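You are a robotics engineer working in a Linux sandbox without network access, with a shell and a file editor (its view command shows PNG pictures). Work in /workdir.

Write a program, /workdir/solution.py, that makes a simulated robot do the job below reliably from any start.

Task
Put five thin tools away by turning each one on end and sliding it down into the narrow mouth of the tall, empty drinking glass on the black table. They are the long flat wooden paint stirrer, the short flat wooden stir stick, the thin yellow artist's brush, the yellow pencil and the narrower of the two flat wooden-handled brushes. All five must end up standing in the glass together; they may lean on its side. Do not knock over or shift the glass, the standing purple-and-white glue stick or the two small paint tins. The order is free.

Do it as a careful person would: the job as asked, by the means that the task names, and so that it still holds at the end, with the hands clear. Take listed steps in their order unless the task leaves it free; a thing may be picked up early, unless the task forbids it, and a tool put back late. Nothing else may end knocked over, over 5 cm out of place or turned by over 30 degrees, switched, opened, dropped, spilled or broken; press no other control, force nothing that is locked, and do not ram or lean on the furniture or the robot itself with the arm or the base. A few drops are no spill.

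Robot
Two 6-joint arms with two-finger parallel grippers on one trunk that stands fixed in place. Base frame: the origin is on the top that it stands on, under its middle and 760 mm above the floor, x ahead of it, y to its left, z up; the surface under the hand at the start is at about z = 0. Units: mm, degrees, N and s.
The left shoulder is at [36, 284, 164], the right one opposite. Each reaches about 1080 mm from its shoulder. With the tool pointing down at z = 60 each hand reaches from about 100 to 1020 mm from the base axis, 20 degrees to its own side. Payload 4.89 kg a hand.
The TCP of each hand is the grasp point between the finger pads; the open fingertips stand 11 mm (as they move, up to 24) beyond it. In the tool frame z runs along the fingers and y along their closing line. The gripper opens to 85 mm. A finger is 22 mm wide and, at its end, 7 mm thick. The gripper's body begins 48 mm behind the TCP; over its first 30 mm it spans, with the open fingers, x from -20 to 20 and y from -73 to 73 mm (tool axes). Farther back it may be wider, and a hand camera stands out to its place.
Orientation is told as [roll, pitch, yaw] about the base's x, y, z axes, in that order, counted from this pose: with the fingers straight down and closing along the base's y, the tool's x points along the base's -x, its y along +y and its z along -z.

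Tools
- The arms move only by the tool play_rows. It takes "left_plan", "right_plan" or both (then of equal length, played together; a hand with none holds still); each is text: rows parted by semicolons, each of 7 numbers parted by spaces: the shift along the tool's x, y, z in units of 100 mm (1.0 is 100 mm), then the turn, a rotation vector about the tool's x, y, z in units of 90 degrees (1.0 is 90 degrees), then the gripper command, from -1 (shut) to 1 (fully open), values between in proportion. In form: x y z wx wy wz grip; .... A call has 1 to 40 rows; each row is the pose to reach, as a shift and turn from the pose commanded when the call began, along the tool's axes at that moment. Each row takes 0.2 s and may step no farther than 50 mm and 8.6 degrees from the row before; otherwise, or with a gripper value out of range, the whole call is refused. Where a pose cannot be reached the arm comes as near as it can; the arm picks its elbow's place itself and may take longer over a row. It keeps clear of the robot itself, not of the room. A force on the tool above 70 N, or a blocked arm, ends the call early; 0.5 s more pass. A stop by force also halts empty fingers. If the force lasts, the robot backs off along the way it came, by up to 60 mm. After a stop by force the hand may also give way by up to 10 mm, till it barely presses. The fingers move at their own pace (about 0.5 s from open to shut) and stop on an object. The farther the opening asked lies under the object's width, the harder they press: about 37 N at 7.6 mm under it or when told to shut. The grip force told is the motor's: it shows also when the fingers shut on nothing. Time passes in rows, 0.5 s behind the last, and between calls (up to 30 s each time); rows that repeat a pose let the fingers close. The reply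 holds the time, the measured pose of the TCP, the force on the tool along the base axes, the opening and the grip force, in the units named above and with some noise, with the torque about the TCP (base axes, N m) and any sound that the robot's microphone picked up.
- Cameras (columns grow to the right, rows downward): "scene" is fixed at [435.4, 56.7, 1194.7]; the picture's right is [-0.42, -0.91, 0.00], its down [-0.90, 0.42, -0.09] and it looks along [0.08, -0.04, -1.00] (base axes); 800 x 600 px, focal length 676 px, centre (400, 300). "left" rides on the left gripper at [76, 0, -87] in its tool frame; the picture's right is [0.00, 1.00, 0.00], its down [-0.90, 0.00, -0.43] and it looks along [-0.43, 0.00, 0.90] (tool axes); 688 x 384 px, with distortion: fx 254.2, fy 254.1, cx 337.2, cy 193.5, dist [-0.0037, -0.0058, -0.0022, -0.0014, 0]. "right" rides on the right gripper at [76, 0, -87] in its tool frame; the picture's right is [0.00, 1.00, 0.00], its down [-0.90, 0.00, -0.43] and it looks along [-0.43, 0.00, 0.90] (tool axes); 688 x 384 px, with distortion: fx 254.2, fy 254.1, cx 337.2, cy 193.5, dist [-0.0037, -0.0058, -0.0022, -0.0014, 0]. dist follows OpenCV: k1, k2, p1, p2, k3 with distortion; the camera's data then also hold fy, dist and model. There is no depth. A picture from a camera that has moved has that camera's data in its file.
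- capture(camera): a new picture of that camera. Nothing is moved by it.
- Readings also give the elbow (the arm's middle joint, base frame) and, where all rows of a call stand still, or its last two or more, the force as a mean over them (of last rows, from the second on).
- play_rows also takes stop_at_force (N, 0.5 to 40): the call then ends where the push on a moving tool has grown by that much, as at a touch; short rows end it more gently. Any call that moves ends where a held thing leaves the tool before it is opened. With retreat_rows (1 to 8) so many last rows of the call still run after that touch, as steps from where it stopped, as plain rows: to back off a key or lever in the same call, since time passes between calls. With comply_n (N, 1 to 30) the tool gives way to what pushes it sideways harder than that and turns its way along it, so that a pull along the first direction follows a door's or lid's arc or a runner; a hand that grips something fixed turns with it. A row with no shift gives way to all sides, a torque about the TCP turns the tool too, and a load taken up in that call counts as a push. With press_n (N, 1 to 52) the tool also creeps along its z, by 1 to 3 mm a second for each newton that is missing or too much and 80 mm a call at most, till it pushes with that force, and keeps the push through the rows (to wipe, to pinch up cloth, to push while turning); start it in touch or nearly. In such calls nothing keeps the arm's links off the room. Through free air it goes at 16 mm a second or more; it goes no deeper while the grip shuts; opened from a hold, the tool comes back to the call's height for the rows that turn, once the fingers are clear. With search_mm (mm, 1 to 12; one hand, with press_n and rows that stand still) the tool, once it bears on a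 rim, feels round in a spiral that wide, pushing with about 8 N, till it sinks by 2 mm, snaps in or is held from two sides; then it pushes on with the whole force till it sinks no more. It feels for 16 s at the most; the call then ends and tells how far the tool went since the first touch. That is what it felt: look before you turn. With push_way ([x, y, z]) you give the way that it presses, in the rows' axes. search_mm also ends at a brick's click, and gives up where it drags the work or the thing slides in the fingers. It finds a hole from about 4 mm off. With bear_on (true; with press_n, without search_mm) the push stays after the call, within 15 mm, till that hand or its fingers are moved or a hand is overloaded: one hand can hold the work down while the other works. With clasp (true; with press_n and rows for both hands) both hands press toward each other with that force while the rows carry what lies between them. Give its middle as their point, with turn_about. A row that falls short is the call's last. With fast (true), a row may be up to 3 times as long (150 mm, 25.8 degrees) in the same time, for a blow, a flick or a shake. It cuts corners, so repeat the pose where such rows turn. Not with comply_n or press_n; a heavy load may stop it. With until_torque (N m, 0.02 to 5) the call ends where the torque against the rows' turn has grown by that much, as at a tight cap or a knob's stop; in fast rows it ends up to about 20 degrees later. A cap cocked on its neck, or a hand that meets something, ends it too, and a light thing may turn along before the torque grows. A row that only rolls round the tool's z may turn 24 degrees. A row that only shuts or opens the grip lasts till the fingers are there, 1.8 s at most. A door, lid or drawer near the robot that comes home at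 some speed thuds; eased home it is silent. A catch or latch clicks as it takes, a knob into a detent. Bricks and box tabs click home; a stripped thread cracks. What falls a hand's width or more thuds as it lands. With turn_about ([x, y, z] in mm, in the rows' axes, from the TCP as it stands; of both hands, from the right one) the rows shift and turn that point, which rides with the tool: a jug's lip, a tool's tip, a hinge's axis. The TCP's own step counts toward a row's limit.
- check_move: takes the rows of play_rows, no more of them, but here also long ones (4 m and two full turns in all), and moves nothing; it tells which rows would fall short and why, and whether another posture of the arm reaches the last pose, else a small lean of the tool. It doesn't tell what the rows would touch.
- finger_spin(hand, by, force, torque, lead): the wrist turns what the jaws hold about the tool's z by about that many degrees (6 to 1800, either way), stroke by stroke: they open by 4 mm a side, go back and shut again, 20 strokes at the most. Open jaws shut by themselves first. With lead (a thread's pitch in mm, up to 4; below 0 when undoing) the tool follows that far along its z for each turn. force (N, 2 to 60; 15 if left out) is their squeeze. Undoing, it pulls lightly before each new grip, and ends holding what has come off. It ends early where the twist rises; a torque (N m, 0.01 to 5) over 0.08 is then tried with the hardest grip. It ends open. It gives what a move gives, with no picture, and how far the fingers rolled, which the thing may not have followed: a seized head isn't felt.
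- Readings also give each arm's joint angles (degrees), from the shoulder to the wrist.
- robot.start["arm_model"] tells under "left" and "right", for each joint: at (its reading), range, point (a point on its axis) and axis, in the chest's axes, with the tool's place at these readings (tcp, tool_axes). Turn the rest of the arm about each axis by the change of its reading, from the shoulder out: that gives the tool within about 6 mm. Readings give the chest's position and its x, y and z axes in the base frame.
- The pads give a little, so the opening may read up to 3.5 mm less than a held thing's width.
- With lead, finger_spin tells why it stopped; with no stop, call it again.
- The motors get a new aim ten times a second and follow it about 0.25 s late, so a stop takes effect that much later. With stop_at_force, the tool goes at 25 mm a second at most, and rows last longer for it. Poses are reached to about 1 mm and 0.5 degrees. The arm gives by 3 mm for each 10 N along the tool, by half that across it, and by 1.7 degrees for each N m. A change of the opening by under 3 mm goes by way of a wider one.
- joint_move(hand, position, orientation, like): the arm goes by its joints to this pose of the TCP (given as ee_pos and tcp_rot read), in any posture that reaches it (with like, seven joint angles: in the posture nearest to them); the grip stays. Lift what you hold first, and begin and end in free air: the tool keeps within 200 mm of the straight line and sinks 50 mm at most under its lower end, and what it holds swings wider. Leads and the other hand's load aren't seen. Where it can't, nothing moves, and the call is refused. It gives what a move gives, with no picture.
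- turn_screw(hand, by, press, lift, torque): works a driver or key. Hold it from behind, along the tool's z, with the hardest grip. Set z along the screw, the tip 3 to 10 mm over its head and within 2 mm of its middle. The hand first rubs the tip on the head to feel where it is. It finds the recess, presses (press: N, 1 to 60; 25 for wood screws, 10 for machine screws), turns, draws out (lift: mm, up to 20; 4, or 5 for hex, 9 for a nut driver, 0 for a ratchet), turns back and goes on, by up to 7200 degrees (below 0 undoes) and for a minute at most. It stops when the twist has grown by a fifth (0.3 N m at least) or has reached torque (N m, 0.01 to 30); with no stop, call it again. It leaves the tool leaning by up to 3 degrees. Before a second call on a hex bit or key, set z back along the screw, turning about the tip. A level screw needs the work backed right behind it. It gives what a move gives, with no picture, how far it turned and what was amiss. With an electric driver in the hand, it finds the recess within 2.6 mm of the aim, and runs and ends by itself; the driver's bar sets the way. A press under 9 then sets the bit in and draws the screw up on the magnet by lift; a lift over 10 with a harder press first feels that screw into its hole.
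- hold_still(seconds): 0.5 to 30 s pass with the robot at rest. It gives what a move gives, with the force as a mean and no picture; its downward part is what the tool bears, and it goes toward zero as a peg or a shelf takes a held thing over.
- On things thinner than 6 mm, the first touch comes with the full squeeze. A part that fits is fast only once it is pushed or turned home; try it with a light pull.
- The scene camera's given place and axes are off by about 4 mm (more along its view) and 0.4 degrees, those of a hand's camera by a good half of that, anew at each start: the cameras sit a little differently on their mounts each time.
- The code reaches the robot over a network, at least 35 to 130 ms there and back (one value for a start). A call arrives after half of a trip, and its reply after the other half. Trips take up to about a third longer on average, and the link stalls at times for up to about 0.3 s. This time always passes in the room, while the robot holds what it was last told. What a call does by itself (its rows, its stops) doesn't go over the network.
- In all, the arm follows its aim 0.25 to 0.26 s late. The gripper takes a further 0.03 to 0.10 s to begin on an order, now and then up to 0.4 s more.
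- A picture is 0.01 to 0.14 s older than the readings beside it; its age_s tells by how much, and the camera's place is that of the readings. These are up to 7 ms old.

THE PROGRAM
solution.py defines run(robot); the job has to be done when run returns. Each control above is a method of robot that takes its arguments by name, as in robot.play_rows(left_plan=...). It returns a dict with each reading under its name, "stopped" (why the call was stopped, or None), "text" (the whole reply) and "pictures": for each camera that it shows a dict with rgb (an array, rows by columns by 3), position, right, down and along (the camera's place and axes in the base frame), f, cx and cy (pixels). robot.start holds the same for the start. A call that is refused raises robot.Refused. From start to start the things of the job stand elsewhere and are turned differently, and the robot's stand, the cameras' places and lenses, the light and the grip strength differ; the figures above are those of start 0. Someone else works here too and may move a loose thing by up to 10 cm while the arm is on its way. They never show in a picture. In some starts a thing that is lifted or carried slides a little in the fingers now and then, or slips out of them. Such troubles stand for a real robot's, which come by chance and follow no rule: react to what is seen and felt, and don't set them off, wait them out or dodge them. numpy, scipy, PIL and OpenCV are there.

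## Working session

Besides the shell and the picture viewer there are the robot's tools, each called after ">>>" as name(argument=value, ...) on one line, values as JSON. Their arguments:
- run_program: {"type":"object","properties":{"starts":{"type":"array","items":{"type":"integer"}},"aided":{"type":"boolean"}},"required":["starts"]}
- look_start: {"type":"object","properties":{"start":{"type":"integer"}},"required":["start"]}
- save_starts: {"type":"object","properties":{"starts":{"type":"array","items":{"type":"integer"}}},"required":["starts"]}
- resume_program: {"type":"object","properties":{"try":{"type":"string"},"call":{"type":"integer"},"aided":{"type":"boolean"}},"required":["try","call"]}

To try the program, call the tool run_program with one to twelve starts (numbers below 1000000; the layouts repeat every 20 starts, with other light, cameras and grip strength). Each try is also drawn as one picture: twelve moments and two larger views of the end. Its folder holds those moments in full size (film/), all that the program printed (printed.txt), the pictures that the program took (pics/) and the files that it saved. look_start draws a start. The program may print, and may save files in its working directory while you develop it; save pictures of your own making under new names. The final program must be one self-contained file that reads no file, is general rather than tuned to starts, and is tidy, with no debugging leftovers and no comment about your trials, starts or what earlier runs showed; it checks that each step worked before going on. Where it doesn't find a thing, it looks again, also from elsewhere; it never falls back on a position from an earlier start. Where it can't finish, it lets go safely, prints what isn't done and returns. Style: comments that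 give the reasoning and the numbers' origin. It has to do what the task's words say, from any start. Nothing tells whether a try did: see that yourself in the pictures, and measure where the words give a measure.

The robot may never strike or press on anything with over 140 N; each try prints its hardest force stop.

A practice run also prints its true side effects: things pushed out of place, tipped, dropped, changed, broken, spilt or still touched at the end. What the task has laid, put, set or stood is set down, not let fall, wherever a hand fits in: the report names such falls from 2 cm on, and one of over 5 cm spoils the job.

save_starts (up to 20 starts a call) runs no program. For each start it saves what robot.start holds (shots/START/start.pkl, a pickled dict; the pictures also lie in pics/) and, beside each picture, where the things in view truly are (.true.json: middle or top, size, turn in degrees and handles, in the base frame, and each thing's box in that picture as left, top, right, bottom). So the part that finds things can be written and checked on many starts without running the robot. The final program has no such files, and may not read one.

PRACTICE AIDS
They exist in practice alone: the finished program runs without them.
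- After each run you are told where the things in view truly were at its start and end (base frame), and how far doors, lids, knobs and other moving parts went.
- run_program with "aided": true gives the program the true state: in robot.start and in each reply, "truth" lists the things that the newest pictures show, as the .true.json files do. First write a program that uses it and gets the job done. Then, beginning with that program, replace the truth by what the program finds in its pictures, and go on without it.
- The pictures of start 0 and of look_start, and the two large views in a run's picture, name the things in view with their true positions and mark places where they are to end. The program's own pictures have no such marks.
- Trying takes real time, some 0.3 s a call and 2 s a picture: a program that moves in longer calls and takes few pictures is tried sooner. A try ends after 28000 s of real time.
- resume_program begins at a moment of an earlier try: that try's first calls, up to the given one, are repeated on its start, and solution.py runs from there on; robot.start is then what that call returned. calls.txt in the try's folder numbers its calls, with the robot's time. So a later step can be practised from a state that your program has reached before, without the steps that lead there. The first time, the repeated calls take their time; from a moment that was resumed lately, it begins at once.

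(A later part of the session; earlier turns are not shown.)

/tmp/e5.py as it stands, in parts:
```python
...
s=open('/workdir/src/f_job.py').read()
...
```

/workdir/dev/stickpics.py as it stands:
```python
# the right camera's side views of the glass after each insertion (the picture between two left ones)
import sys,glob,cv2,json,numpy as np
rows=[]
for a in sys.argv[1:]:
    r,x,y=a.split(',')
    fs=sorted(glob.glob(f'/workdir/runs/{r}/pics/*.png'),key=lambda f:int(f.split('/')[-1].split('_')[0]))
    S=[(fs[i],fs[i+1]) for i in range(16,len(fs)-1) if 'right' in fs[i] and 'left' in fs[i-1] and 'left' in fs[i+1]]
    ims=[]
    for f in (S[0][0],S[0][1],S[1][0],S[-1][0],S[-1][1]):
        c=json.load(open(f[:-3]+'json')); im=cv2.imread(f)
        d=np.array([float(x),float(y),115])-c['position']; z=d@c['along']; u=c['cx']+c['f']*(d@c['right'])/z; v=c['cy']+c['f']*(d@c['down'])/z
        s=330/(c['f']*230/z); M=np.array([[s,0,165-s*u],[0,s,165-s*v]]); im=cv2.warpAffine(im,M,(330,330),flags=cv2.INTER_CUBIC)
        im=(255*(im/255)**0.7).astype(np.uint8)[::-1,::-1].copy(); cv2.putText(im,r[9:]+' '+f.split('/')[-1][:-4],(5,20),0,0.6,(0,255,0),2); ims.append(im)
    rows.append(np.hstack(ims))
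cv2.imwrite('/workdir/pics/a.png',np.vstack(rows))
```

>>> run_program(starts=[408,405,400,401,402,403])

```text
start 408: the program ran to its end; ended at 599 s after 229 calls; force stops 0; side effects: none; picture: runs/023_start408/film.png
truly, at the start (base frame, mm): wooden paint paddle middle [450.0, 230.0, 74.0], turned -90.0 degrees; tall glass middle [561.0, 231.0, 75.0], turned -147.0 degrees; round display stand middle [554.0, -166.0, 34.0], turned -90.0 degrees; yellow artist brush middle [325.0, -164.0, 42.0], turned 0.0 degrees; pencil middle [661.0, 154.0, 4.0], turned 78.0 degrees; narrow chip brush middle [332.0, -188.0, 46.0], turned -6.0 degrees; wooden stir stick middle [780.0, 50.0, 73.0], turned -90.0 degrees; glue stick middle [827.0, 254.0, 49.0], turned 41.0 degrees; gold glitter paint flip lid middle [515.0, -57.0, 159.0], turned to -0.0 degrees (shut 0.0, open 150.0); silver glitter paint flip lid middle [539.0, -88.0, 159.0], turned to -0.0 degrees (shut 0.0, open 150.0); black bottle cap middle [515.0, -57.0, 148.0], turned -93.0 degrees; black bottle cap middle [539.0, -88.0, 148.0], turned -76.0 degrees; brown jar lid middle [611.0, -140.0, 185.0], turned -89.0 degrees; gold paint flip lid middle [561.0, -222.0, 159.0], turned to -0.0 degrees (shut 0.0, open 150.0); pearl paint flip lid middle [535.0, -268.0, 159.0], turned to -0.0 degrees (shut 0.0, open 150.0); black bottle cap middle [561.0, -222.0, 148.0], turned -98.0 degrees
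truly, at the end (base frame, mm): wooden paint paddle middle [542.0, 242.0, 139.0], turned -29.0 degrees; tall glass middle [561.0, 231.0, 75.0], turned -147.0 degrees; round display stand middle [554.0, -166.0, 34.0], turned -90.0 degrees; yellow artist brush middle [558.0, 212.0, 103.0], turned -46.0 degrees; pencil middle [577.0, 242.0, 99.0], turned 167.0 degrees; narrow chip brush middle [575.0, 223.0, 111.0], turned -27.0 degrees; wooden stir stick middle [580.0, 220.0, 89.0], turned 154.0 degrees; glue stick middle [827.0, 254.0, 49.0], turned 41.0 degrees; pearl paint flip lid middle [535.0, -268.0, 159.0], turned to -0.0 degrees (shut 0.0, open 150.0); black bottle cap middle [536.0, -268.0, 148.0], turned -86.0 degrees; old picture on canvas middle [315.0, 485.0, 9.0], turned -90.0 degrees; silver paint flip lid middle [580.0, -285.0, 159.0], turned to -0.0 degrees (shut 0.0, open 150.0); black bottle cap middle [580.0, -285.0, 148.0], turned -70.0 degrees; rinsing jar middle [450.0, -630.0, 58.0], turned -90.0 degrees; white rag middle [368.0, -351.0, 10.0]; pearl paint bottle middle [536.0, -268.0, 107.0], turned -86.0 degrees
truly, parts that move: gold glitter paint flip lid turns from 0 (shut) to 150 (open) degrees: -0 at the start, -0 to -0 on the way, -0 at the end; silver glitter paint flip lid turns from 0 (shut) to 150 (open) degrees: -0 at the start, -0 to -0 on the way, -0 at the end; gold paint flip lid turns from 0 (shut) to 150 (open) degrees: -0 at the start, -0 to -0 on the way, -0 at the end; pearl paint flip lid turns from 0 (shut) to 150 (open) degrees: -0 at the start, -0 to -0 on the way, -0 at the end; silver paint flip lid turns from 0 (shut) to 150 (open) degrees: -0 at the start, -0 to -0 on the way, -0 at the end
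all five tools stand in the glass

start 405: the program ran to its end; ended at 649 s after 266 calls; force stops 0; side effects: none; picture: runs/023_start405/film.png
truly, at the start (base frame, mm): wooden paint paddle middle [450.0, 280.0, 74.0], turned -90.0 degrees; tall glass middle [563.0, 265.0, 75.0], turned 159.0 degrees; round display stand middle [554.0, -116.0, 34.0], turned -90.0 degrees; yellow artist brush middle [325.0, -114.0, 42.0], turned 0.0 degrees; pencil middle [783.0, 171.0, 4.0], turned 10.0 degrees; narrow chip brush middle [332.0, -138.0, 46.0], turned -6.0 degrees; wooden stir stick middle [780.0, 100.0, 73.0], turned -90.0 degrees; glue stick middle [931.0, 179.0, 49.0], turned 122.0 degrees; gold glitter paint flip lid middle [515.0, -7.0, 159.0], turned to -0.0 degrees (shut 0.0, open 150.0); silver glitter paint flip lid middle [539.0, -38.0, 159.0], turned to -0.0 degrees (shut 0.0, open 150.0); black bottle cap middle [515.0, -7.0, 148.0], turned -93.0 degrees; black bottle cap middle [539.0, -38.0, 148.0], turned -76.0 degrees; brown jar lid middle [611.0, -90.0, 185.0], turned -89.0 degrees; gold paint flip lid middle [561.0, -172.0, 159.0], turned to -0.0 degrees (shut 0.0, open 150.0); pearl paint flip lid middle [535.0, -218.0, 159.0], turned to -0.0 degrees (shut 0.0, open 150.0); black bottle cap middle [561.0, -172.0, 148.0], turned -98.0 degrees
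truly, at the end (base frame, mm): wooden paint paddle middle [544.0, 276.0, 139.0], turned -27.0 degrees; tall glass middle [563.0, 265.0, 75.0], turned 159.0 degrees; round display stand middle [554.0, -116.0, 34.0], turned -90.0 degrees; yellow artist brush middle [558.0, 247.0, 103.0], turned -77.0 degrees; pencil middle [579.0, 277.0, 100.0], turned -19.0 degrees; narrow chip brush middle [577.0, 258.0, 111.0], turned -29.0 degrees; glue stick middle [931.0, 179.0, 49.0], turned 122.0 degrees; rinsing jar middle [450.0, -580.0, 58.0], turned -90.0 degrees; old picture on canvas middle [315.0, 535.0, 9.0], turned -90.0 degrees; pearl paint flip lid middle [535.0, -218.0, 159.0], turned to -0.0 degrees (shut 0.0, open 150.0); black bottle cap middle [536.0, -218.0, 148.0], turned -86.0 degrees; silver paint flip lid middle [580.0, -235.0, 159.0], turned to -0.0 degrees (shut 0.0, open 150.0); black bottle cap middle [580.0, -235.0, 148.0], turned -70.0 degrees; white rag middle [368.0, -301.0, 10.0]; small white canvas middle [250.0, -625.0, 9.0], turned -90.0 degrees; small enamel tin middle [450.0, 280.0, 36.0], turned -90.0 degrees
truly, parts that move: gold glitter paint flip lid turns from 0 (shut) to 150 (open) degrees: -0 at the start, -0 to -0 on the way, -0 at the end; silver glitter paint flip lid turns from 0 (shut) to 150 (open) degrees: -0 at the start, -0 to -0 on the way, -0 at the end; gold paint flip lid turns from 0 (shut) to 150 (open) degrees: -0 at the start, -0 to -0 on the way, -0 at the end; pearl paint flip lid turns from 0 (shut) to 150 (open) degrees: -0 at the start, -0 to -0 on the way, -0 at the end; silver paint flip lid turns from 0 (shut) to 150 (open) degrees: -0 at the start, -0 to -0 on the way, -0 at the end
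all five tools stand in the glass

start 400: the program ran to its end; ended at 575 s after 226 calls; force stops 0; side effects: none; picture: runs/023_start400/film.png
truly, at the start (base frame, mm): wooden paint paddle middle [500.0, 230.0, 74.0], turned -90.0 degrees; tall glass middle [580.0, 120.0, 75.0], turned -90.0 degrees; round display stand middle [604.0, -166.0, 34.0], turned -90.0 degrees; yellow artist brush middle [375.0, -164.0, 42.0], turned 0.0 degrees; pencil middle [683.0, 106.0, 4.0], turned 48.0 degrees; narrow chip brush middle [382.0, -188.0, 46.0], turned -6.0 degrees; wooden stir stick middle [830.0, 50.0, 73.0], turned -90.0 degrees; glue stick middle [1026.0, 227.0, 49.0], turned -99.0 degrees; gold glitter paint flip lid middle [565.0, -57.0, 159.0], turned to -0.0 degrees (shut 0.0, open 150.0); silver glitter paint flip lid middle [589.0, -88.0, 159.0], turned to -0.0 degrees (shut 0.0, open 150.0); black bottle cap middle [565.0, -57.0, 148.0], turned -93.0 degrees; black bottle cap middle [589.0, -88.0, 148.0], turned -76.0 degrees; pearl paint flip lid middle [585.0, -268.0, 159.0], turned to -0.0 degrees (shut 0.0, open 150.0); gold paint flip lid middle [611.0, -222.0, 159.0], turned to -0.0 degrees (shut 0.0, open 150.0); black bottle cap middle [586.0, -268.0, 148.0], turned -86.0 degrees; brown jar lid middle [661.0, -140.0, 185.0], turned -89.0 degrees
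truly, at the end (base frame, mm): wooden paint paddle middle [561.0, 130.0, 139.0], turned -22.0 degrees; tall glass middle [580.0, 120.0, 75.0], turned -90.0 degrees; round display stand middle [604.0, -166.0, 34.0], turned -90.0 degrees; yellow artist brush middle [577.0, 102.0, 103.0], turned -60.0 degrees; pencil middle [596.0, 131.0, 100.0], turned -14.0 degrees; narrow chip brush middle [593.0, 112.0, 111.0], turned -29.0 degrees; wooden stir stick middle [599.0, 111.0, 89.0], turned 163.0 degrees; glue stick middle [1026.0, 227.0, 49.0], turned -99.0 degrees; old picture on canvas middle [365.0, 485.0, 9.0], turned -90.0 degrees; pearl paint flip lid middle [585.0, -268.0, 159.0], turned to -0.0 degrees (shut 0.0, open 150.0); black bottle cap middle [586.0, -268.0, 148.0], turned -86.0 degrees; white rag middle [418.0, -351.0, 10.0]; rinsing jar middle [500.0, -630.0, 58.0], turned -90.0 degrees; wide chip brush middle [383.0, -234.0, 42.0], turned -10.0 degrees; silver paint flip lid middle [630.0, -285.0, 159.0], turned to -0.0 degrees (shut 0.0, open 150.0); black bottle cap middle [630.0, -285.0, 148.0], turned -70.0 degrees
truly, parts that move: gold glitter paint flip lid turns from 0 (shut) to 150 (open) degrees: -0 at the start, -0 to -0 on the way, -0 at the end; silver glitter paint flip lid turns from 0 (shut) to 150 (open) degrees: -0 at the start, -0 to -0 on the way, -0 at the end; pearl paint flip lid turns from 0 (shut) to 150 (open) degrees: -0 at the start, -0 to -0 on the way, -0 at the end; gold paint flip lid turns from 0 (shut) to 150 (open) degrees: -0 at the start, -0 to -0 on the way, -0 at the end; silver paint flip lid turns from 0 (shut) to 150 (open) degrees: -0 at the start, -0 to -0 on the way, -0 at the end
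all five tools stand in the glass

start 401: the program ran to its end; ended at 582 s after 232 calls; force stops 0; side effects: none; picture: runs/023_start401/film.png
truly, at the start (base frame, mm): wooden paint paddle middle [500.0, 230.0, 74.0], turned -90.0 degrees; tall glass middle [583.0, 87.0, 75.0], turned 68.0 degrees; round display stand middle [604.0, -166.0, 34.0], turned -90.0 degrees; yellow artist brush middle [375.0, -164.0, 42.0], turned 0.0 degrees; pencil middle [707.0, 258.0, 4.0], turned -159.0 degrees; narrow chip brush middle [382.0, -188.0, 46.0], turned -6.0 degrees; wooden stir stick middle [830.0, 50.0, 73.0], turned -90.0 degrees; glue stick middle [978.0, 176.0, 49.0], turned 74.0 degrees; gold glitter paint flip lid middle [565.0, -57.0, 159.0], turned to -0.0 degrees (shut 0.0, open 150.0); silver glitter paint flip lid middle [589.0, -88.0, 159.0], turned to -0.0 degrees (shut 0.0, open 150.0); black bottle cap middle [565.0, -57.0, 148.0], turned -93.0 degrees; black bottle cap middle [589.0, -88.0, 148.0], turned -76.0 degrees; brown jar lid middle [661.0, -140.0, 185.0], turned -89.0 degrees; gold paint flip lid middle [611.0, -222.0, 159.0], turned to -0.0 degrees (shut 0.0, open 150.0); pearl paint flip lid middle [585.0, -268.0, 159.0], turned to -0.0 degrees (shut 0.0, open 150.0); black bottle cap middle [611.0, -222.0, 148.0], turned -98.0 degrees
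truly, at the end (base frame, mm): wooden paint paddle middle [564.0, 99.0, 139.0], turned -24.0 degrees; tall glass middle [583.0, 87.0, 75.0], turned 68.0 degrees; round display stand middle [604.0, -166.0, 34.0], turned -90.0 degrees; yellow artist brush middle [576.0, 69.0, 103.0], turned -76.0 degrees; pencil middle [594.0, 105.0, 100.0], turned -135.0 degrees; narrow chip brush middle [596.0, 80.0, 111.0], turned -35.0 degrees; wooden stir stick middle [602.0, 76.0, 89.0], turned 157.0 degrees; glue stick middle [978.0, 176.0, 49.0], turned 74.0 degrees; old picture on canvas middle [365.0, 485.0, 9.0], turned -90.0 degrees; pearl paint flip lid middle [585.0, -268.0, 159.0], turned to -0.0 degrees (shut 0.0, open 150.0); black bottle cap middle [586.0, -268.0, 148.0], turned -86.0 degrees; white rag middle [418.0, -351.0, 10.0]; rinsing jar middle [500.0, -630.0, 58.0], turned -90.0 degrees; wide chip brush middle [383.0, -233.0, 42.0], turned -10.0 degrees; silver paint flip lid middle [630.0, -285.0, 159.0], turned to -0.0 degrees (shut 0.0, open 150.0); black bottle cap middle [630.0, -285.0, 148.0], turned -70.0 degrees
truly, parts that move: gold glitter paint flip lid turns from 0 (shut) to 150 (open) degrees: -0 at the start, -0 to -0 on the way, -0 at the end; silver glitter paint flip lid turns from 0 (shut) to 150 (open) degrees: -0 at the start, -0 to -0 on the way, -0 at the end; gold paint flip lid turns from 0 (shut) to 150 (open) degrees: -0 at the start, -0 to -0 on the way, -0 at the end; pearl paint flip lid turns from 0 (shut) to 150 (open) degrees: -0 at the start, -0 to -0 on the way, -0 at the end; silver paint flip lid turns from 0 (shut) to 150 (open) degrees: -0 at the start, -0 to -0 on the way, -0 at the end
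all five tools stand in the glass

start 402: the program ran to its end; ended at 612 s after 252 calls; force stops 0; side effects: none; picture: runs/023_start402/film.png
truly, at the start (base frame, mm): wooden paint paddle middle [450.0, 230.0, 74.0], turned -90.0 degrees; tall glass middle [530.0, 120.0, 75.0], turned -90.0 degrees; round display stand middle [554.0, -166.0, 34.0], turned -90.0 degrees; yellow artist brush middle [325.0, -164.0, 42.0], turned 0.0 degrees; pencil middle [875.0, 117.0, 4.0], turned 173.0 degrees; narrow chip brush middle [332.0, -188.0, 46.0], turned -6.0 degrees; wooden stir stick middle [780.0, 50.0, 73.0], turned -90.0 degrees; glue stick middle [911.0, 203.0, 49.0], turned -4.0 degrees; brown jar lid middle [611.0, -140.0, 185.0], turned -89.0 degrees; silver glitter paint flip lid middle [539.0, -88.0, 159.0], turned to -0.0 degrees (shut 0.0, open 150.0); gold paint flip lid middle [561.0, -222.0, 159.0], turned to -0.0 degrees (shut 0.0, open 150.0); gold glitter paint flip lid middle [515.0, -57.0, 159.0], turned to -0.0 degrees (shut 0.0, open 150.0); pearl paint flip lid middle [535.0, -268.0, 159.0], turned to -0.0 degrees (shut 0.0, open 150.0); black bottle cap middle [539.0, -88.0, 148.0], turned -76.0 degrees; black bottle cap middle [561.0, -222.0, 148.0], turned -98.0 degrees; black bottle cap middle [515.0, -57.0, 148.0], turned -93.0 degrees
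truly, at the end (base frame, mm): wooden paint paddle middle [510.0, 131.0, 139.0], turned -26.0 degrees; tall glass middle [530.0, 120.0, 75.0], turned -90.0 degrees; round display stand middle [554.0, -166.0, 34.0], turned -90.0 degrees; yellow artist brush middle [527.0, 101.0, 103.0], turned -53.0 degrees; pencil middle [547.0, 130.0, 99.0], turned 166.0 degrees; narrow chip brush middle [543.0, 112.0, 111.0], turned -30.0 degrees; wooden stir stick middle [549.0, 109.0, 89.0], turned 152.0 degrees; glue stick middle [911.0, 203.0, 49.0], turned -4.0 degrees; pearl paint flip lid middle [535.0, -268.0, 159.0], turned to -0.0 degrees (shut 0.0, open 150.0); black bottle cap middle [536.0, -268.0, 148.0], turned -86.0 degrees; old picture on canvas middle [315.0, 485.0, 9.0], turned -90.0 degrees; silver paint flip lid middle [580.0, -285.0, 159.0], turned to -0.0 degrees (shut 0.0, open 150.0); black bottle cap middle [580.0, -285.0, 148.0], turned -70.0 degrees; rinsing jar middle [450.0, -630.0, 58.0], turned -90.0 degrees; white rag middle [368.0, -351.0, 10.0]; pearl paint bottle middle [536.0, -268.0, 107.0], turned -86.0 degrees
truly, parts that move: silver glitter paint flip lid turns from 0 (shut) to 150 (open) degrees: -0 at the start, -0 to -0 on the way, -0 at the end; gold paint flip lid turns from 0 (shut) to 150 (open) degrees: -0 at the start, -0 to -0 on the way, -0 at the end; gold glitter paint flip lid turns from 0 (shut) to 150 (open) degrees: -0 at the start, -0 to -0 on the way, -0 at the end; pearl paint flip lid turns from 0 (shut) to 150 (open) degrees: -0 at the start, -0 to -0 on the way, -0 at the end; silver paint flip lid turns from 0 (shut) to 150 (open) degrees: -0 at the start, -0 to -0 on the way, -0 at the end
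all five tools stand in the glass

start 403: the program ran to its end; ended at 584 s after 228 calls; force stops 0; side effects: none; picture: runs/023_start403/film.png
truly, at the start (base frame, mm): wooden paint paddle middle [500.0, 180.0, 74.0], turned -90.0 degrees; tall glass middle [600.0, 174.0, 75.0], turned -51.0 degrees; round display stand middle [604.0, -216.0, 34.0], turned -90.0 degrees; yellow artist brush middle [375.0, -214.0, 42.0], turned 0.0 degrees; pencil middle [764.0, 187.0, 4.0], turned -88.0 degrees; narrow chip brush middle [382.0, -238.0, 46.0], turned -6.0 degrees; wooden stir stick middle [830.0, 0.0, 73.0], turned -90.0 degrees; glue stick middle [827.0, 134.0, 49.0], turned 66.0 degrees; gold glitter paint flip lid middle [565.0, -107.0, 159.0], turned to -0.0 degrees (shut 0.0, open 150.0); silver glitter paint flip lid middle [589.0, -138.0, 159.0], turned to -0.0 degrees (shut 0.0, open 150.0); black bottle cap middle [565.0, -107.0, 148.0], turned -93.0 degrees; black bottle cap middle [589.0, -138.0, 148.0], turned -76.0 degrees; brown jar lid middle [661.0, -190.0, 185.0], turned -89.0 degrees; gold paint flip lid middle [611.0, -272.0, 159.0], turned to -0.0 degrees (shut 0.0, open 150.0); black bottle cap middle [611.0, -272.0, 148.0], turned -98.0 degrees; pearl paint flip lid middle [585.0, -318.0, 159.0], turned to -0.0 degrees (shut 0.0, open 150.0)
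truly, at the end (base frame, mm): wooden paint paddle middle [581.0, 185.0, 139.0], turned -34.0 degrees; tall glass middle [600.0, 174.0, 75.0], turned -51.0 degrees; round display stand middle [604.0, -216.0, 34.0], turned -90.0 degrees; yellow artist brush middle [593.0, 154.0, 104.0], turned -75.0 degrees; pencil middle [616.0, 186.0, 99.0], turned 162.0 degrees; narrow chip brush middle [612.0, 167.0, 111.0], turned -30.0 degrees; wooden stir stick middle [617.0, 161.0, 89.0], turned 138.0 degrees; glue stick middle [827.0, 134.0, 49.0], turned 66.0 degrees; pearl paint flip lid middle [585.0, -318.0, 159.0], turned to -0.0 degrees (shut 0.0, open 150.0); black bottle cap middle [585.0, -318.0, 148.0], turned -86.0 degrees; old picture on canvas middle [365.0, 435.0, 9.0], turned -90.0 degrees; wide chip brush middle [384.0, -283.0, 42.0], turned -10.0 degrees; white rag middle [418.0, -401.0, 10.0]; silver paint flip lid middle [630.0, -335.0, 159.0], turned to -0.0 degrees (shut 0.0, open 150.0); black bottle cap middle [630.0, -335.0, 148.0], turned -70.0 degrees; gold paint flip lid middle [611.0, -272.0, 159.0], turned to -0.0 degrees (shut 0.0, open 150.0)
truly, parts that move: gold glitter paint flip lid turns from 0 (shut) to 150 (open) degrees: -0 at the start, -0 to -0 on the way, -0 at the end; silver glitter paint flip lid turns from 0 (shut) to 150 (open) degrees: -0 at the start, -0 to -0 on the way, -0 at the end; gold paint flip lid turns from 0 (shut) to 150 (open) degrees: -0 at the start, -0 to -0 on the way, -0 at the end; pearl paint flip lid turns from 0 (shut) to 150 (open) degrees: -0 at the start, -0 to -0 on the way, -0 at the end; silver paint flip lid turns from 0 (shut) to 150 (open) degrees: -0 at the start, -0 to -0 on the way, -0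 at the end
all five tools stand in the glass
```

>>> run_program(starts=[406,410,412,414,418,419])

```text
start 406: the program ran to its end; ended at 557 s after 230 calls; force stops 0; side effects: none; picture: runs/024_start406/film.png
truly, at the start (base frame, mm): wooden paint paddle middle [500.0, 180.0, 74.0], turned -90.0 degrees; tall glass middle [580.0, 70.0, 75.0], turned -90.0 degrees; round display stand middle [604.0, -216.0, 34.0], turned -90.0 degrees; yellow artist brush middle [375.0, -214.0, 42.0], turned 0.0 degrees; pencil middle [748.0, 216.0, 4.0], turned 151.0 degrees; narrow chip brush middle [382.0, -238.0, 46.0], turned -6.0 degrees; wooden stir stick middle [830.0, 0.0, 73.0], turned -90.0 degrees; glue stick middle [925.0, 68.0, 49.0], turned -164.0 degrees; pearl paint flip lid middle [585.0, -318.0, 159.0], turned to -0.0 degrees (shut 0.0, open 150.0); gold paint flip lid middle [611.0, -272.0, 159.0], turned to -0.0 degrees (shut 0.0, open 150.0); brown jar lid middle [661.0, -190.0, 185.0], turned -89.0 degrees; black bottle cap middle [585.0, -318.0, 148.0], turned -86.0 degrees; black bottle cap middle [611.0, -272.0, 148.0], turned -98.0 degrees; silver glitter paint flip lid middle [589.0, -138.0, 159.0], turned to -0.0 degrees (shut 0.0, open 150.0); gold glitter paint flip lid middle [565.0, -107.0, 159.0], turned to -0.0 degrees (shut 0.0, open 150.0); silver paint flip lid middle [630.0, -335.0, 159.0], turned to -0.0 degrees (shut 0.0, open 150.0)
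truly, at the end (base frame, mm): wooden paint paddle middle [563.0, 82.0, 138.0], turned -33.0 degrees; tall glass middle [580.0, 70.0, 75.0], turned -90.0 degrees; round display stand middle [604.0, -216.0, 34.0], turned -90.0 degrees; yellow artist brush middle [577.0, 51.0, 103.0], turned -58.0 degrees; pencil middle [596.0, 81.0, 99.0], turned 169.0 degrees; narrow chip brush middle [593.0, 62.0, 111.0], turned -30.0 degrees; glue stick middle [925.0, 68.0, 49.0], turned -164.0 degrees; pearl paint flip lid middle [585.0, -318.0, 159.0], turned to -0.0 degrees (shut 0.0, open 150.0); black bottle cap middle [585.0, -318.0, 148.0], turned -86.0 degrees; old picture on canvas middle [365.0, 435.0, 9.0], turned -90.0 degrees; wide chip brush middle [383.0, -283.0, 42.0], turned -10.0 degrees; white rag middle [418.0, -401.0, 10.0]; silver paint flip lid middle [630.0, -335.0, 159.0], turned to -0.0 degrees (shut 0.0, open 150.0); black bottle cap middle [630.0, -335.0, 148.0], turned -70.0 degrees; gold paint flip lid middle [611.0, -272.0, 159.0], turned to -0.0 degrees (shut 0.0, open 150.0); pearl paint bottle middle [585.0, -318.0, 107.0], turned -86.0 degrees
truly, parts that move: pearl paint flip lid turns from 0 (shut) to 150 (open) degrees: -0 at the start, -0 to -0 on the way, -0 at the end; gold paint flip lid turns from 0 (shut) to 150 (open) degrees: -0 at the start, -0 to -0 on the way, -0 at the end; silver glitter paint flip lid turns from 0 (shut) to 150 (open) degrees: -0 at the start, -0 to -0 on the way, -0 at the end; gold glitter paint flip lid turns from 0 (shut) to 150 (open) degrees: -0 at the start, -0 to -0 on the way, -0 at the end; silver paint flip lid turns from 0 (shut) to 150 (open) degrees: -0 at the start, -0 to -0 on the way, -0 at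 the end
all five tools stand in the glass

start 410: the program ran to its end; ended at 854 s after 304 calls; force stops 0; side effects: none; picture: runs/024_start410/film.png
truly, at the start (base frame, mm): wooden paint paddle middle [500.0, 230.0, 74.0], turned -90.0 degrees; tall glass middle [591.0, 214.0, 75.0], turned 76.0 degrees; round display stand middle [604.0, -166.0, 34.0], turned -90.0 degrees; yellow artist brush middle [375.0, -164.0, 42.0], turned 0.0 degrees; pencil middle [931.0, 103.0, 4.0], turned -81.0 degrees; narrow chip brush middle [382.0, -188.0, 46.0], turned -6.0 degrees; wooden stir stick middle [830.0, 50.0, 73.0], turned -90.0 degrees; glue stick middle [1040.0, 225.0, 49.0], turned -146.0 degrees; gold glitter paint flip lid middle [565.0, -57.0, 159.0], turned to -0.0 degrees (shut 0.0, open 150.0); silver glitter paint flip lid middle [589.0, -88.0, 159.0], turned to -0.0 degrees (shut 0.0, open 150.0); pearl paint flip lid middle [585.0, -268.0, 159.0], turned to -0.0 degrees (shut 0.0, open 150.0); gold paint flip lid middle [611.0, -222.0, 159.0], turned to -0.0 degrees (shut 0.0, open 150.0); brown jar lid middle [661.0, -140.0, 185.0], turned -89.0 degrees; black bottle cap middle [565.0, -57.0, 148.0], turned -93.0 degrees; black bottle cap middle [589.0, -88.0, 148.0], turned -76.0 degrees; black bottle cap middle [586.0, -268.0, 148.0], turned -86.0 degrees
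truly, at the end (base frame, mm): wooden paint paddle middle [571.0, 225.0, 139.0], turned -29.0 degrees; tall glass middle [591.0, 214.0, 75.0], turned 76.0 degrees; round display stand middle [604.0, -166.0, 34.0], turned -90.0 degrees; yellow artist brush middle [584.0, 196.0, 103.0], turned -73.0 degrees; pencil middle [607.0, 225.0, 99.0], turned 168.0 degrees; narrow chip brush middle [604.0, 206.0, 111.0], turned -30.0 degrees; glue stick middle [1040.0, 225.0, 49.0], turned -146.0 degrees; old picture on canvas middle [365.0, 485.0, 9.0], turned -90.0 degrees; pearl paint flip lid middle [585.0, -268.0, 159.0], turned to -0.0 degrees (shut 0.0, open 150.0); black bottle cap middle [586.0, -268.0, 148.0], turned -86.0 degrees; white rag middle [418.0, -351.0, 10.0]; rinsing jar middle [500.0, -630.0, 58.0], turned -90.0 degrees; wide chip brush middle [383.0, -233.0, 42.0], turned -10.0 degrees; silver paint flip lid middle [630.0, -285.0, 159.0], turned to -0.0 degrees (shut 0.0, open 150.0); black bottle cap middle [630.0, -285.0, 148.0], turned -70.0 degrees; small white canvas middle [300.0, -675.0, 9.0], turned -90.0 degrees
truly, parts that move: gold glitter paint flip lid turns from 0 (shut) to 150 (open) degrees: -0 at the start, -0 to -0 on the way, -0 at the end; silver glitter paint flip lid turns from 0 (shut) to 150 (open) degrees: -0 at the start, -0 to -0 on the way, -0 at the end; pearl paint flip lid turns from 0 (shut) to 150 (open) degrees: -0 at the start, -0 to -0 on the way, -0 at the end; gold paint flip lid turns from 0 (shut) to 150 (open) degrees: -0 at the start, -0 to -0 on the way, -0 at the end; silver paint flip lid turns from 0 (shut) to 150 (open) degrees: -0 at the start, -0 to -0 on the way, -0 at the end
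all five tools stand in the glass

start 412: the program ran to its end; ended at 811 s after 302 calls; force stops 0; side effects: none; picture: runs/024_start412/film.png
truly, at the start (base frame, mm): wooden paint paddle middle [500.0, 180.0, 74.0], turned -90.0 degrees; tall glass middle [596.0, 106.0, 75.0], turned 90.0 degrees; round display stand middle [604.0, -216.0, 34.0], turned -90.0 degrees; yellow artist brush middle [375.0, -214.0, 42.0], turned 0.0 degrees; pencil middle [733.0, 153.0, 4.0], turned 74.0 degrees; narrow chip brush middle [382.0, -238.0, 46.0], turned -6.0 degrees; wooden stir stick middle [830.0, 0.0, 73.0], turned -90.0 degrees; glue stick middle [963.0, -9.0, 49.0], turned -26.0 degrees; pearl paint flip lid middle [585.0, -318.0, 159.0], turned to -0.0 degrees (shut 0.0, open 150.0); gold paint flip lid middle [611.0, -272.0, 159.0], turned to -0.0 degrees (shut 0.0, open 150.0); brown jar lid middle [661.0, -190.0, 185.0], turned -89.0 degrees; black bottle cap middle [585.0, -318.0, 148.0], turned -86.0 degrees; black bottle cap middle [611.0, -272.0, 148.0], turned -98.0 degrees; silver glitter paint flip lid middle [589.0, -138.0, 159.0], turned to -0.0 degrees (shut 0.0, open 150.0); gold glitter paint flip lid middle [565.0, -107.0, 159.0], turned to -0.0 degrees (shut 0.0, open 150.0); silver paint flip lid middle [630.0, -335.0, 159.0], turned to -0.0 degrees (shut 0.0, open 150.0)
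truly, at the end (base frame, mm): wooden paint paddle middle [577.0, 117.0, 139.0], turned -25.0 degrees; tall glass middle [596.0, 106.0, 75.0], turned 90.0 degrees; round display stand middle [604.0, -216.0, 34.0], turned -90.0 degrees; yellow artist brush middle [593.0, 88.0, 103.0], turned -50.0 degrees; pencil middle [612.0, 118.0, 100.0], turned -20.0 degrees; narrow chip brush middle [609.0, 98.0, 111.0], turned -32.0 degrees; glue stick middle [963.0, -9.0, 49.0], turned -26.0 degrees; pearl paint flip lid middle [585.0, -318.0, 159.0], turned to -0.0 degrees (shut 0.0, open 150.0); black bottle cap middle [585.0, -318.0, 148.0], turned -86.0 degrees; old picture on canvas middle [365.0, 435.0, 9.0], turned -90.0 degrees; wide chip brush middle [384.0, -283.0, 42.0], turned -10.0 degrees; white rag middle [418.0, -401.0, 10.0]; silver paint flip lid middle [630.0, -335.0, 159.0], turned to -0.0 degrees (shut 0.0, open 150.0); black bottle cap middle [630.0, -335.0, 148.0], turned -70.0 degrees; gold paint flip lid middle [611.0, -272.0, 159.0], turned to -0.0 degrees (shut 0.0, open 150.0); pearl paint bottle middle [585.0, -318.0, 107.0], turned -86.0 degrees
truly, parts that move: pearl paint flip lid turns from 0 (shut) to 150 (open) degrees: -0 at the start, -0 to -0 on the way, -0 at the end; gold paint flip lid turns from 0 (shut) to 150 (open) degrees: -0 at the start, -0 to -0 on the way, -0 at the end; silver glitter paint flip lid turns from 0 (shut) to 150 (open) degrees: -0 at the start, -0 to -0 on the way, -0 at the end; gold glitter paint flip lid turns from 0 (shut) to 150 (open) degrees: -0 at the start, -0 to -0 on the way, -0 at the end; silver paint flip lid turns from 0 (shut) to 150 (open) degrees: -0 at the start, -0 to -0 on the way, -0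 at the end
narrow brush: it is not on the table
all five tools stand in the glass

start 414: the program ran to its end; ended at 610 s after 250 calls; force stops 0; side effects: none; picture: runs/024_start414/film.png
truly, at the start (base frame, mm): wooden paint paddle middle [450.0, 230.0, 74.0], turned -90.0 degrees; tall glass middle [559.0, 118.0, 75.0], turned 87.0 degrees; round display stand middle [554.0, -166.0, 34.0], turned -90.0 degrees; yellow artist brush middle [325.0, -164.0, 42.0], turned 0.0 degrees; pencil middle [602.0, 266.0, 4.0], turned -31.0 degrees; narrow chip brush middle [332.0, -188.0, 46.0], turned -6.0 degrees; wooden stir stick middle [780.0, 50.0, 73.0], turned -90.0 degrees; glue stick middle [958.0, 212.0, 49.0], turned 0.0 degrees; gold glitter paint flip lid middle [515.0, -57.0, 159.0], turned to -0.0 degrees (shut 0.0, open 150.0); silver glitter paint flip lid middle [539.0, -88.0, 159.0], turned to -0.0 degrees (shut 0.0, open 150.0); brown jar lid middle [611.0, -140.0, 185.0], turned -89.0 degrees; black bottle cap middle [515.0, -57.0, 148.0], turned -93.0 degrees; black bottle cap middle [539.0, -88.0, 148.0], turned -76.0 degrees; gold paint flip lid middle [561.0, -222.0, 159.0], turned to -0.0 degrees (shut 0.0, open 150.0); black bottle cap middle [561.0, -222.0, 148.0], turned -98.0 degrees; pearl paint flip lid middle [535.0, -268.0, 159.0], turned to -0.0 degrees (shut 0.0, open 150.0)
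truly, at the end (base frame, mm): wooden paint paddle middle [540.0, 129.0, 139.0], turned -37.0 degrees; tall glass middle [559.0, 118.0, 75.0], turned 87.0 degrees; round display stand middle [554.0, -166.0, 34.0], turned -90.0 degrees; yellow artist brush middle [557.0, 99.0, 103.0], turned -48.0 degrees; pencil middle [576.0, 130.0, 100.0], turned -23.0 degrees; narrow chip brush middle [572.0, 110.0, 111.0], turned -29.0 degrees; wooden stir stick middle [578.0, 108.0, 89.0], turned 149.0 degrees; glue stick middle [958.0, 212.0, 49.0], turned 0.0 degrees; pearl paint flip lid middle [535.0, -268.0, 159.0], turned to -0.0 degrees (shut 0.0, open 150.0); black bottle cap middle [536.0, -268.0, 148.0], turned -86.0 degrees; old picture on canvas middle [315.0, 485.0, 9.0], turned -90.0 degrees; silver paint flip lid middle [580.0, -285.0, 159.0], turned to -0.0 degrees (shut 0.0, open 150.0); black bottle cap middle [580.0, -285.0, 148.0], turned -70.0 degrees; rinsing jar middle [450.0, -630.0, 58.0], turned -90.0 degrees; white rag middle [368.0, -351.0, 10.0]; pearl paint bottle middle [536.0, -268.0, 107.0], turned -86.0 degrees
truly, parts that move: gold glitter paint flip lid turns from 0 (shut) to 150 (open) degrees: -0 at the start, -0 to -0 on the way, -0 at the end; silver glitter paint flip lid turns from 0 (shut) to 150 (open) degrees: -0 at the start, -0 to -0 on the way, -0 at the end; gold paint flip lid turns from 0 (shut) to 150 (open) degrees: -0 at the start, -0 to -0 on the way, -0 at the end; pearl paint flip lid turns from 0 (shut) to 150 (open) degrees: -0 at the start, -0 to -0 on the way, -0 at the end; silver paint flip lid turns from 0 (shut) to 150 (open) degrees: -0 at the start, -0 to -0 on the way, -0 at the end
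all five tools stand in the glass

start 418: the program ran to its end; ended at 701 s after 273 calls; force stops 0; side effects: none; picture: runs/024_start418/film.png
truly, at the start (base frame, mm): wooden paint paddle middle [500.0, 180.0, 74.0], turned -90.0 degrees; tall glass middle [605.0, 178.0, 75.0], turned 61.0 degrees; round display stand middle [604.0, -216.0, 34.0], turned -90.0 degrees; yellow artist brush middle [375.0, -214.0, 42.0], turned 0.0 degrees; pencil middle [688.0, 55.0, 4.0], turned -154.0 degrees; narrow chip brush middle [382.0, -238.0, 46.0], turned -6.0 degrees; wooden stir stick middle [830.0, 0.0, 73.0], turned -90.0 degrees; glue stick middle [924.0, 66.0, 49.0], turned -111.0 degrees; gold glitter paint flip lid middle [565.0, -107.0, 159.0], turned to -0.0 degrees (shut 0.0, open 150.0); silver glitter paint flip lid middle [589.0, -138.0, 159.0], turned to -0.0 degrees (shut 0.0, open 150.0); black bottle cap middle [565.0, -107.0, 148.0], turned -93.0 degrees; black bottle cap middle [589.0, -138.0, 148.0], turned -76.0 degrees; brown jar lid middle [661.0, -190.0, 185.0], turned -89.0 degrees; gold paint flip lid middle [611.0, -272.0, 159.0], turned to -0.0 degrees (shut 0.0, open 150.0); pearl paint flip lid middle [585.0, -318.0, 159.0], turned to -0.0 degrees (shut 0.0, open 150.0); black bottle cap middle [611.0, -272.0, 148.0], turned -98.0 degrees
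truly, at the end (base frame, mm): wooden paint paddle middle [586.0, 190.0, 139.0], turned -29.0 degrees; tall glass middle [605.0, 178.0, 75.0], turned 61.0 degrees; round display stand middle [604.0, -216.0, 34.0], turned -90.0 degrees; yellow artist brush middle [601.0, 159.0, 103.0], turned -62.0 degrees; pencil middle [621.0, 190.0, 99.0], turned 168.0 degrees; narrow chip brush middle [619.0, 171.0, 111.0], turned -35.0 degrees; wooden stir stick middle [624.0, 168.0, 89.0], turned 150.0 degrees; glue stick middle [924.0, 66.0, 49.0], turned -111.0 degrees; pearl paint flip lid middle [585.0, -318.0, 159.0], turned to -0.0 degrees (shut 0.0, open 150.0); black bottle cap middle [586.0, -318.0, 148.0], turned -86.0 degrees; old picture on canvas middle [365.0, 435.0, 9.0], turned -90.0 degrees; wide chip brush middle [383.0, -283.0, 42.0], turned -10.0 degrees; white rag middle [418.0, -401.0, 10.0]; silver paint flip lid middle [630.0, -335.0, 159.0], turned to -0.0 degrees (shut 0.0, open 150.0); black bottle cap middle [630.0, -335.0, 148.0], turned -70.0 degrees; gold paint flip lid middle [611.0, -272.0, 159.0], turned to -0.0 degrees (shut 0.0, open 150.0)
truly, parts that move: gold glitter paint flip lid turns from 0 (shut) to 150 (open) degrees: -0 at the start, -0 to -0 on the way, -0 at the end; silver glitter paint flip lid turns from 0 (shut) to 150 (open) degrees: -0 at the start, -0 to -0 on the way, -0 at the end; gold paint flip lid turns from 0 (shut) to 150 (open) degrees: -0 at the start, -0 to -0 on the way, -0 at the end; pearl paint flip lid turns from 0 (shut) to 150 (open) degrees: -0 at the start, -0 to -0 on the way, -0 at the end; silver paint flip lid turns from 0 (shut) to 150 (open) degrees: -0 at the start, -0 to -0 on the way, -0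 at the end
all five tools stand in the glass

start 419: the program ran to its end; ended at 610 s after 250 calls; force stops 0; side effects: none; picture: runs/024_start419/film.png
truly, at the start (base frame, mm): wooden paint paddle middle [500.0, 230.0, 74.0], turned -90.0 degrees; tall glass middle [602.0, 80.0, 75.0], turned 143.0 degrees; round display stand middle [604.0, -166.0, 34.0], turned -90.0 degrees; yellow artist brush middle [375.0, -164.0, 42.0], turned 0.0 degrees; pencil middle [909.0, 123.0, 4.0], turned 107.0 degrees; narrow chip brush middle [382.0, -188.0, 46.0], turned -6.0 degrees; wooden stir stick middle [830.0, 50.0, 73.0], turned -90.0 degrees; glue stick middle [916.0, -16.0, 49.0], turned 35.0 degrees; gold glitter paint flip lid middle [565.0, -57.0, 159.0], turned to -0.0 degrees (shut 0.0, open 150.0); black bottle cap middle [565.0, -57.0, 148.0], turned -93.0 degrees; silver glitter paint flip lid middle [589.0, -88.0, 159.0], turned to -0.0 degrees (shut 0.0, open 150.0); black bottle cap middle [589.0, -88.0, 148.0], turned -76.0 degrees; brown jar lid middle [661.0, -140.0, 185.0], turned -89.0 degrees; gold paint flip lid middle [611.0, -222.0, 159.0], turned to -0.0 degrees (shut 0.0, open 150.0); pearl paint flip lid middle [585.0, -268.0, 159.0], turned to -0.0 degrees (shut 0.0, open 150.0); black bottle cap middle [611.0, -222.0, 148.0], turned -98.0 degrees
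truly, at the end (base frame, mm): wooden paint paddle middle [583.0, 92.0, 139.0], turned -32.0 degrees; tall glass middle [602.0, 80.0, 75.0], turned 143.0 degrees; round display stand middle [604.0, -166.0, 34.0], turned -90.0 degrees; yellow artist brush middle [600.0, 61.0, 103.0], turned -55.0 degrees; pencil middle [618.0, 92.0, 100.0], turned -22.0 degrees; narrow chip brush middle [615.0, 73.0, 111.0], turned -37.0 degrees; wooden stir stick middle [621.0, 72.0, 89.0], turned 151.0 degrees; glue stick middle [916.0, -16.0, 49.0], turned 35.0 degrees; old picture on canvas middle [365.0, 485.0, 9.0], turned -90.0 degrees; pearl paint flip lid middle [585.0, -268.0, 159.0], turned to -0.0 degrees (shut 0.0, open 150.0); black bottle cap middle [586.0, -268.0, 148.0], turned -86.0 degrees; white rag middle [418.0, -351.0, 10.0]; rinsing jar middle [500.0, -630.0, 58.0], turned -90.0 degrees; wide chip brush middle [382.0, -234.0, 42.0], turned -10.0 degrees; silver paint flip lid middle [630.0, -285.0, 159.0], turned to -0.0 degrees (shut 0.0, open 150.0); black bottle cap middle [630.0, -285.0, 148.0], turned -70.0 degrees
truly, parts that move: gold glitter paint flip lid turns from 0 (shut) to 150 (open) degrees: -0 at the start, -0 to -0 on the way, -0 at the end; silver glitter paint flip lid turns from 0 (shut) to 150 (open) degrees: -0 at the start, -0 to -0 on the way, -0 at the end; gold paint flip lid turns from 0 (shut) to 150 (open) degrees: -0 at the start, -0 to -0 on the way, -0 at the end; pearl paint flip lid turns from 0 (shut) to 150 (open) degrees: -0 at the start, -0 to -0 on the way, -0 at the end; silver paint flip lid turns from 0 (shut) to 150 (open) degrees: -0 at the start, -0 to -0 on the way, -0 at the end
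all five tools stand in the glass
```

```bash
cd /workdir && python3 - <<'E'
import glob
for r in ('024_start410','024_start412','024_start418'):
    L=[l.split() for l in open(f'/workdir/runs/{r}/calls.txt')]
    P=sorted([f.split('/')[-1][:-4] for f in glob.glob(f'/workdir/runs/{r}/pics/*.png')],key=lambda s:int(s.split('_')[0]))[3:]
    out=[];k=0;n=0
    for l in L:
        if l[3]=='capture': out.append((f'+{n} ' if n>2 else '')+P[k].replace('_left','L').replace('_right','R')); k+=1; n=0
        else: n+=1
    print(r,' '.join(out))
E
python3 dev/stickpics.py 023_start405,563,265 024_start406,580,70 && cp pics/a.png pics/b.png
```

```text
024_start410 004R 007R 009R 012R 015R 019L 022L 025L 027L 030L 033L 035L 038L 041L 043L 046L 049L 051L +3 056L +8 069R 071R 072L +6 081L 083R 086L 090L 092L 094L 097L 101R 103R 105R 108R 110R 114L 116L 118L 121L 123L 126L 128L 130L 133L 135L +3 140L +14 156L 158L +3 163L +8 173R 175R 176L +6 184L 186R 188L 192L 194L +3 198L +7 207R 211R 212L +6 220L 222R 224L 227L 231L +4 236L 239L 243L 245L 247L 249L 252L 255L 258L 261L +4 267L +12 281L 283L +3 287L +7 295R 298R 299L +10 310L 312R 314L 318L 320L +3 324L +7 333R 335R 336L +7 344L 346R 348L
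024_start412 004R 007R 009R 012R 015R 019L 022L 025L 027L 030L 033L 035L 038L 041L 043L 046L 049L 051L +3 056L +7 066R 069R 070L +8 080L 083R 085L 089L 091L 094L 096L 100R 102R 105R 107R 110R 113L 115L 118L 120L 122L 125L 127L 129L 132L 134R 136L +3 141L 143L 145L 147L 151R 153R 155R 158R 160R 163L 165L 168L 170L 172L 174L 177L 179L 182L 184L +3 188L +16 206L 209L +3 213L +8 223R 225R 226L +6 233L 235R 238L 241L 243L +3 247L +9 258R 262R 263L +6 270L 272R 274L 278L 280L +3 284L +8 294R 296R 297L +7 305L 307R 309L 313L 315L +3 319L +7 328R 330R 331L +7 339L 341R 343L
024_start418 004R 007R 009R 012R 015R 019L 022L 025L 027L 030L 033L 035L 038L 041L 043L 046L 049L 051L +3 056L +8 068R 072R 074R 077R 079R 082R 084R 086R +4 093R 094L +6 102L 104R 106L 110L 112L +3 117L +16 136L 138L +3 142L +7 152R 154R 155L +10 167L 169R 171L 175L 177L +3 181L +9 193R 196R 197L +7 206L 208R 210L 214L 216L +3 220L 223L 226L 228L 230L 232L 234L 236L 239L +3 243L +9 254R 256R 257L +9 267L 270R 272L 275L 277L +3 281L +10 293R 296R 297L +10 308L 310R 312L
```

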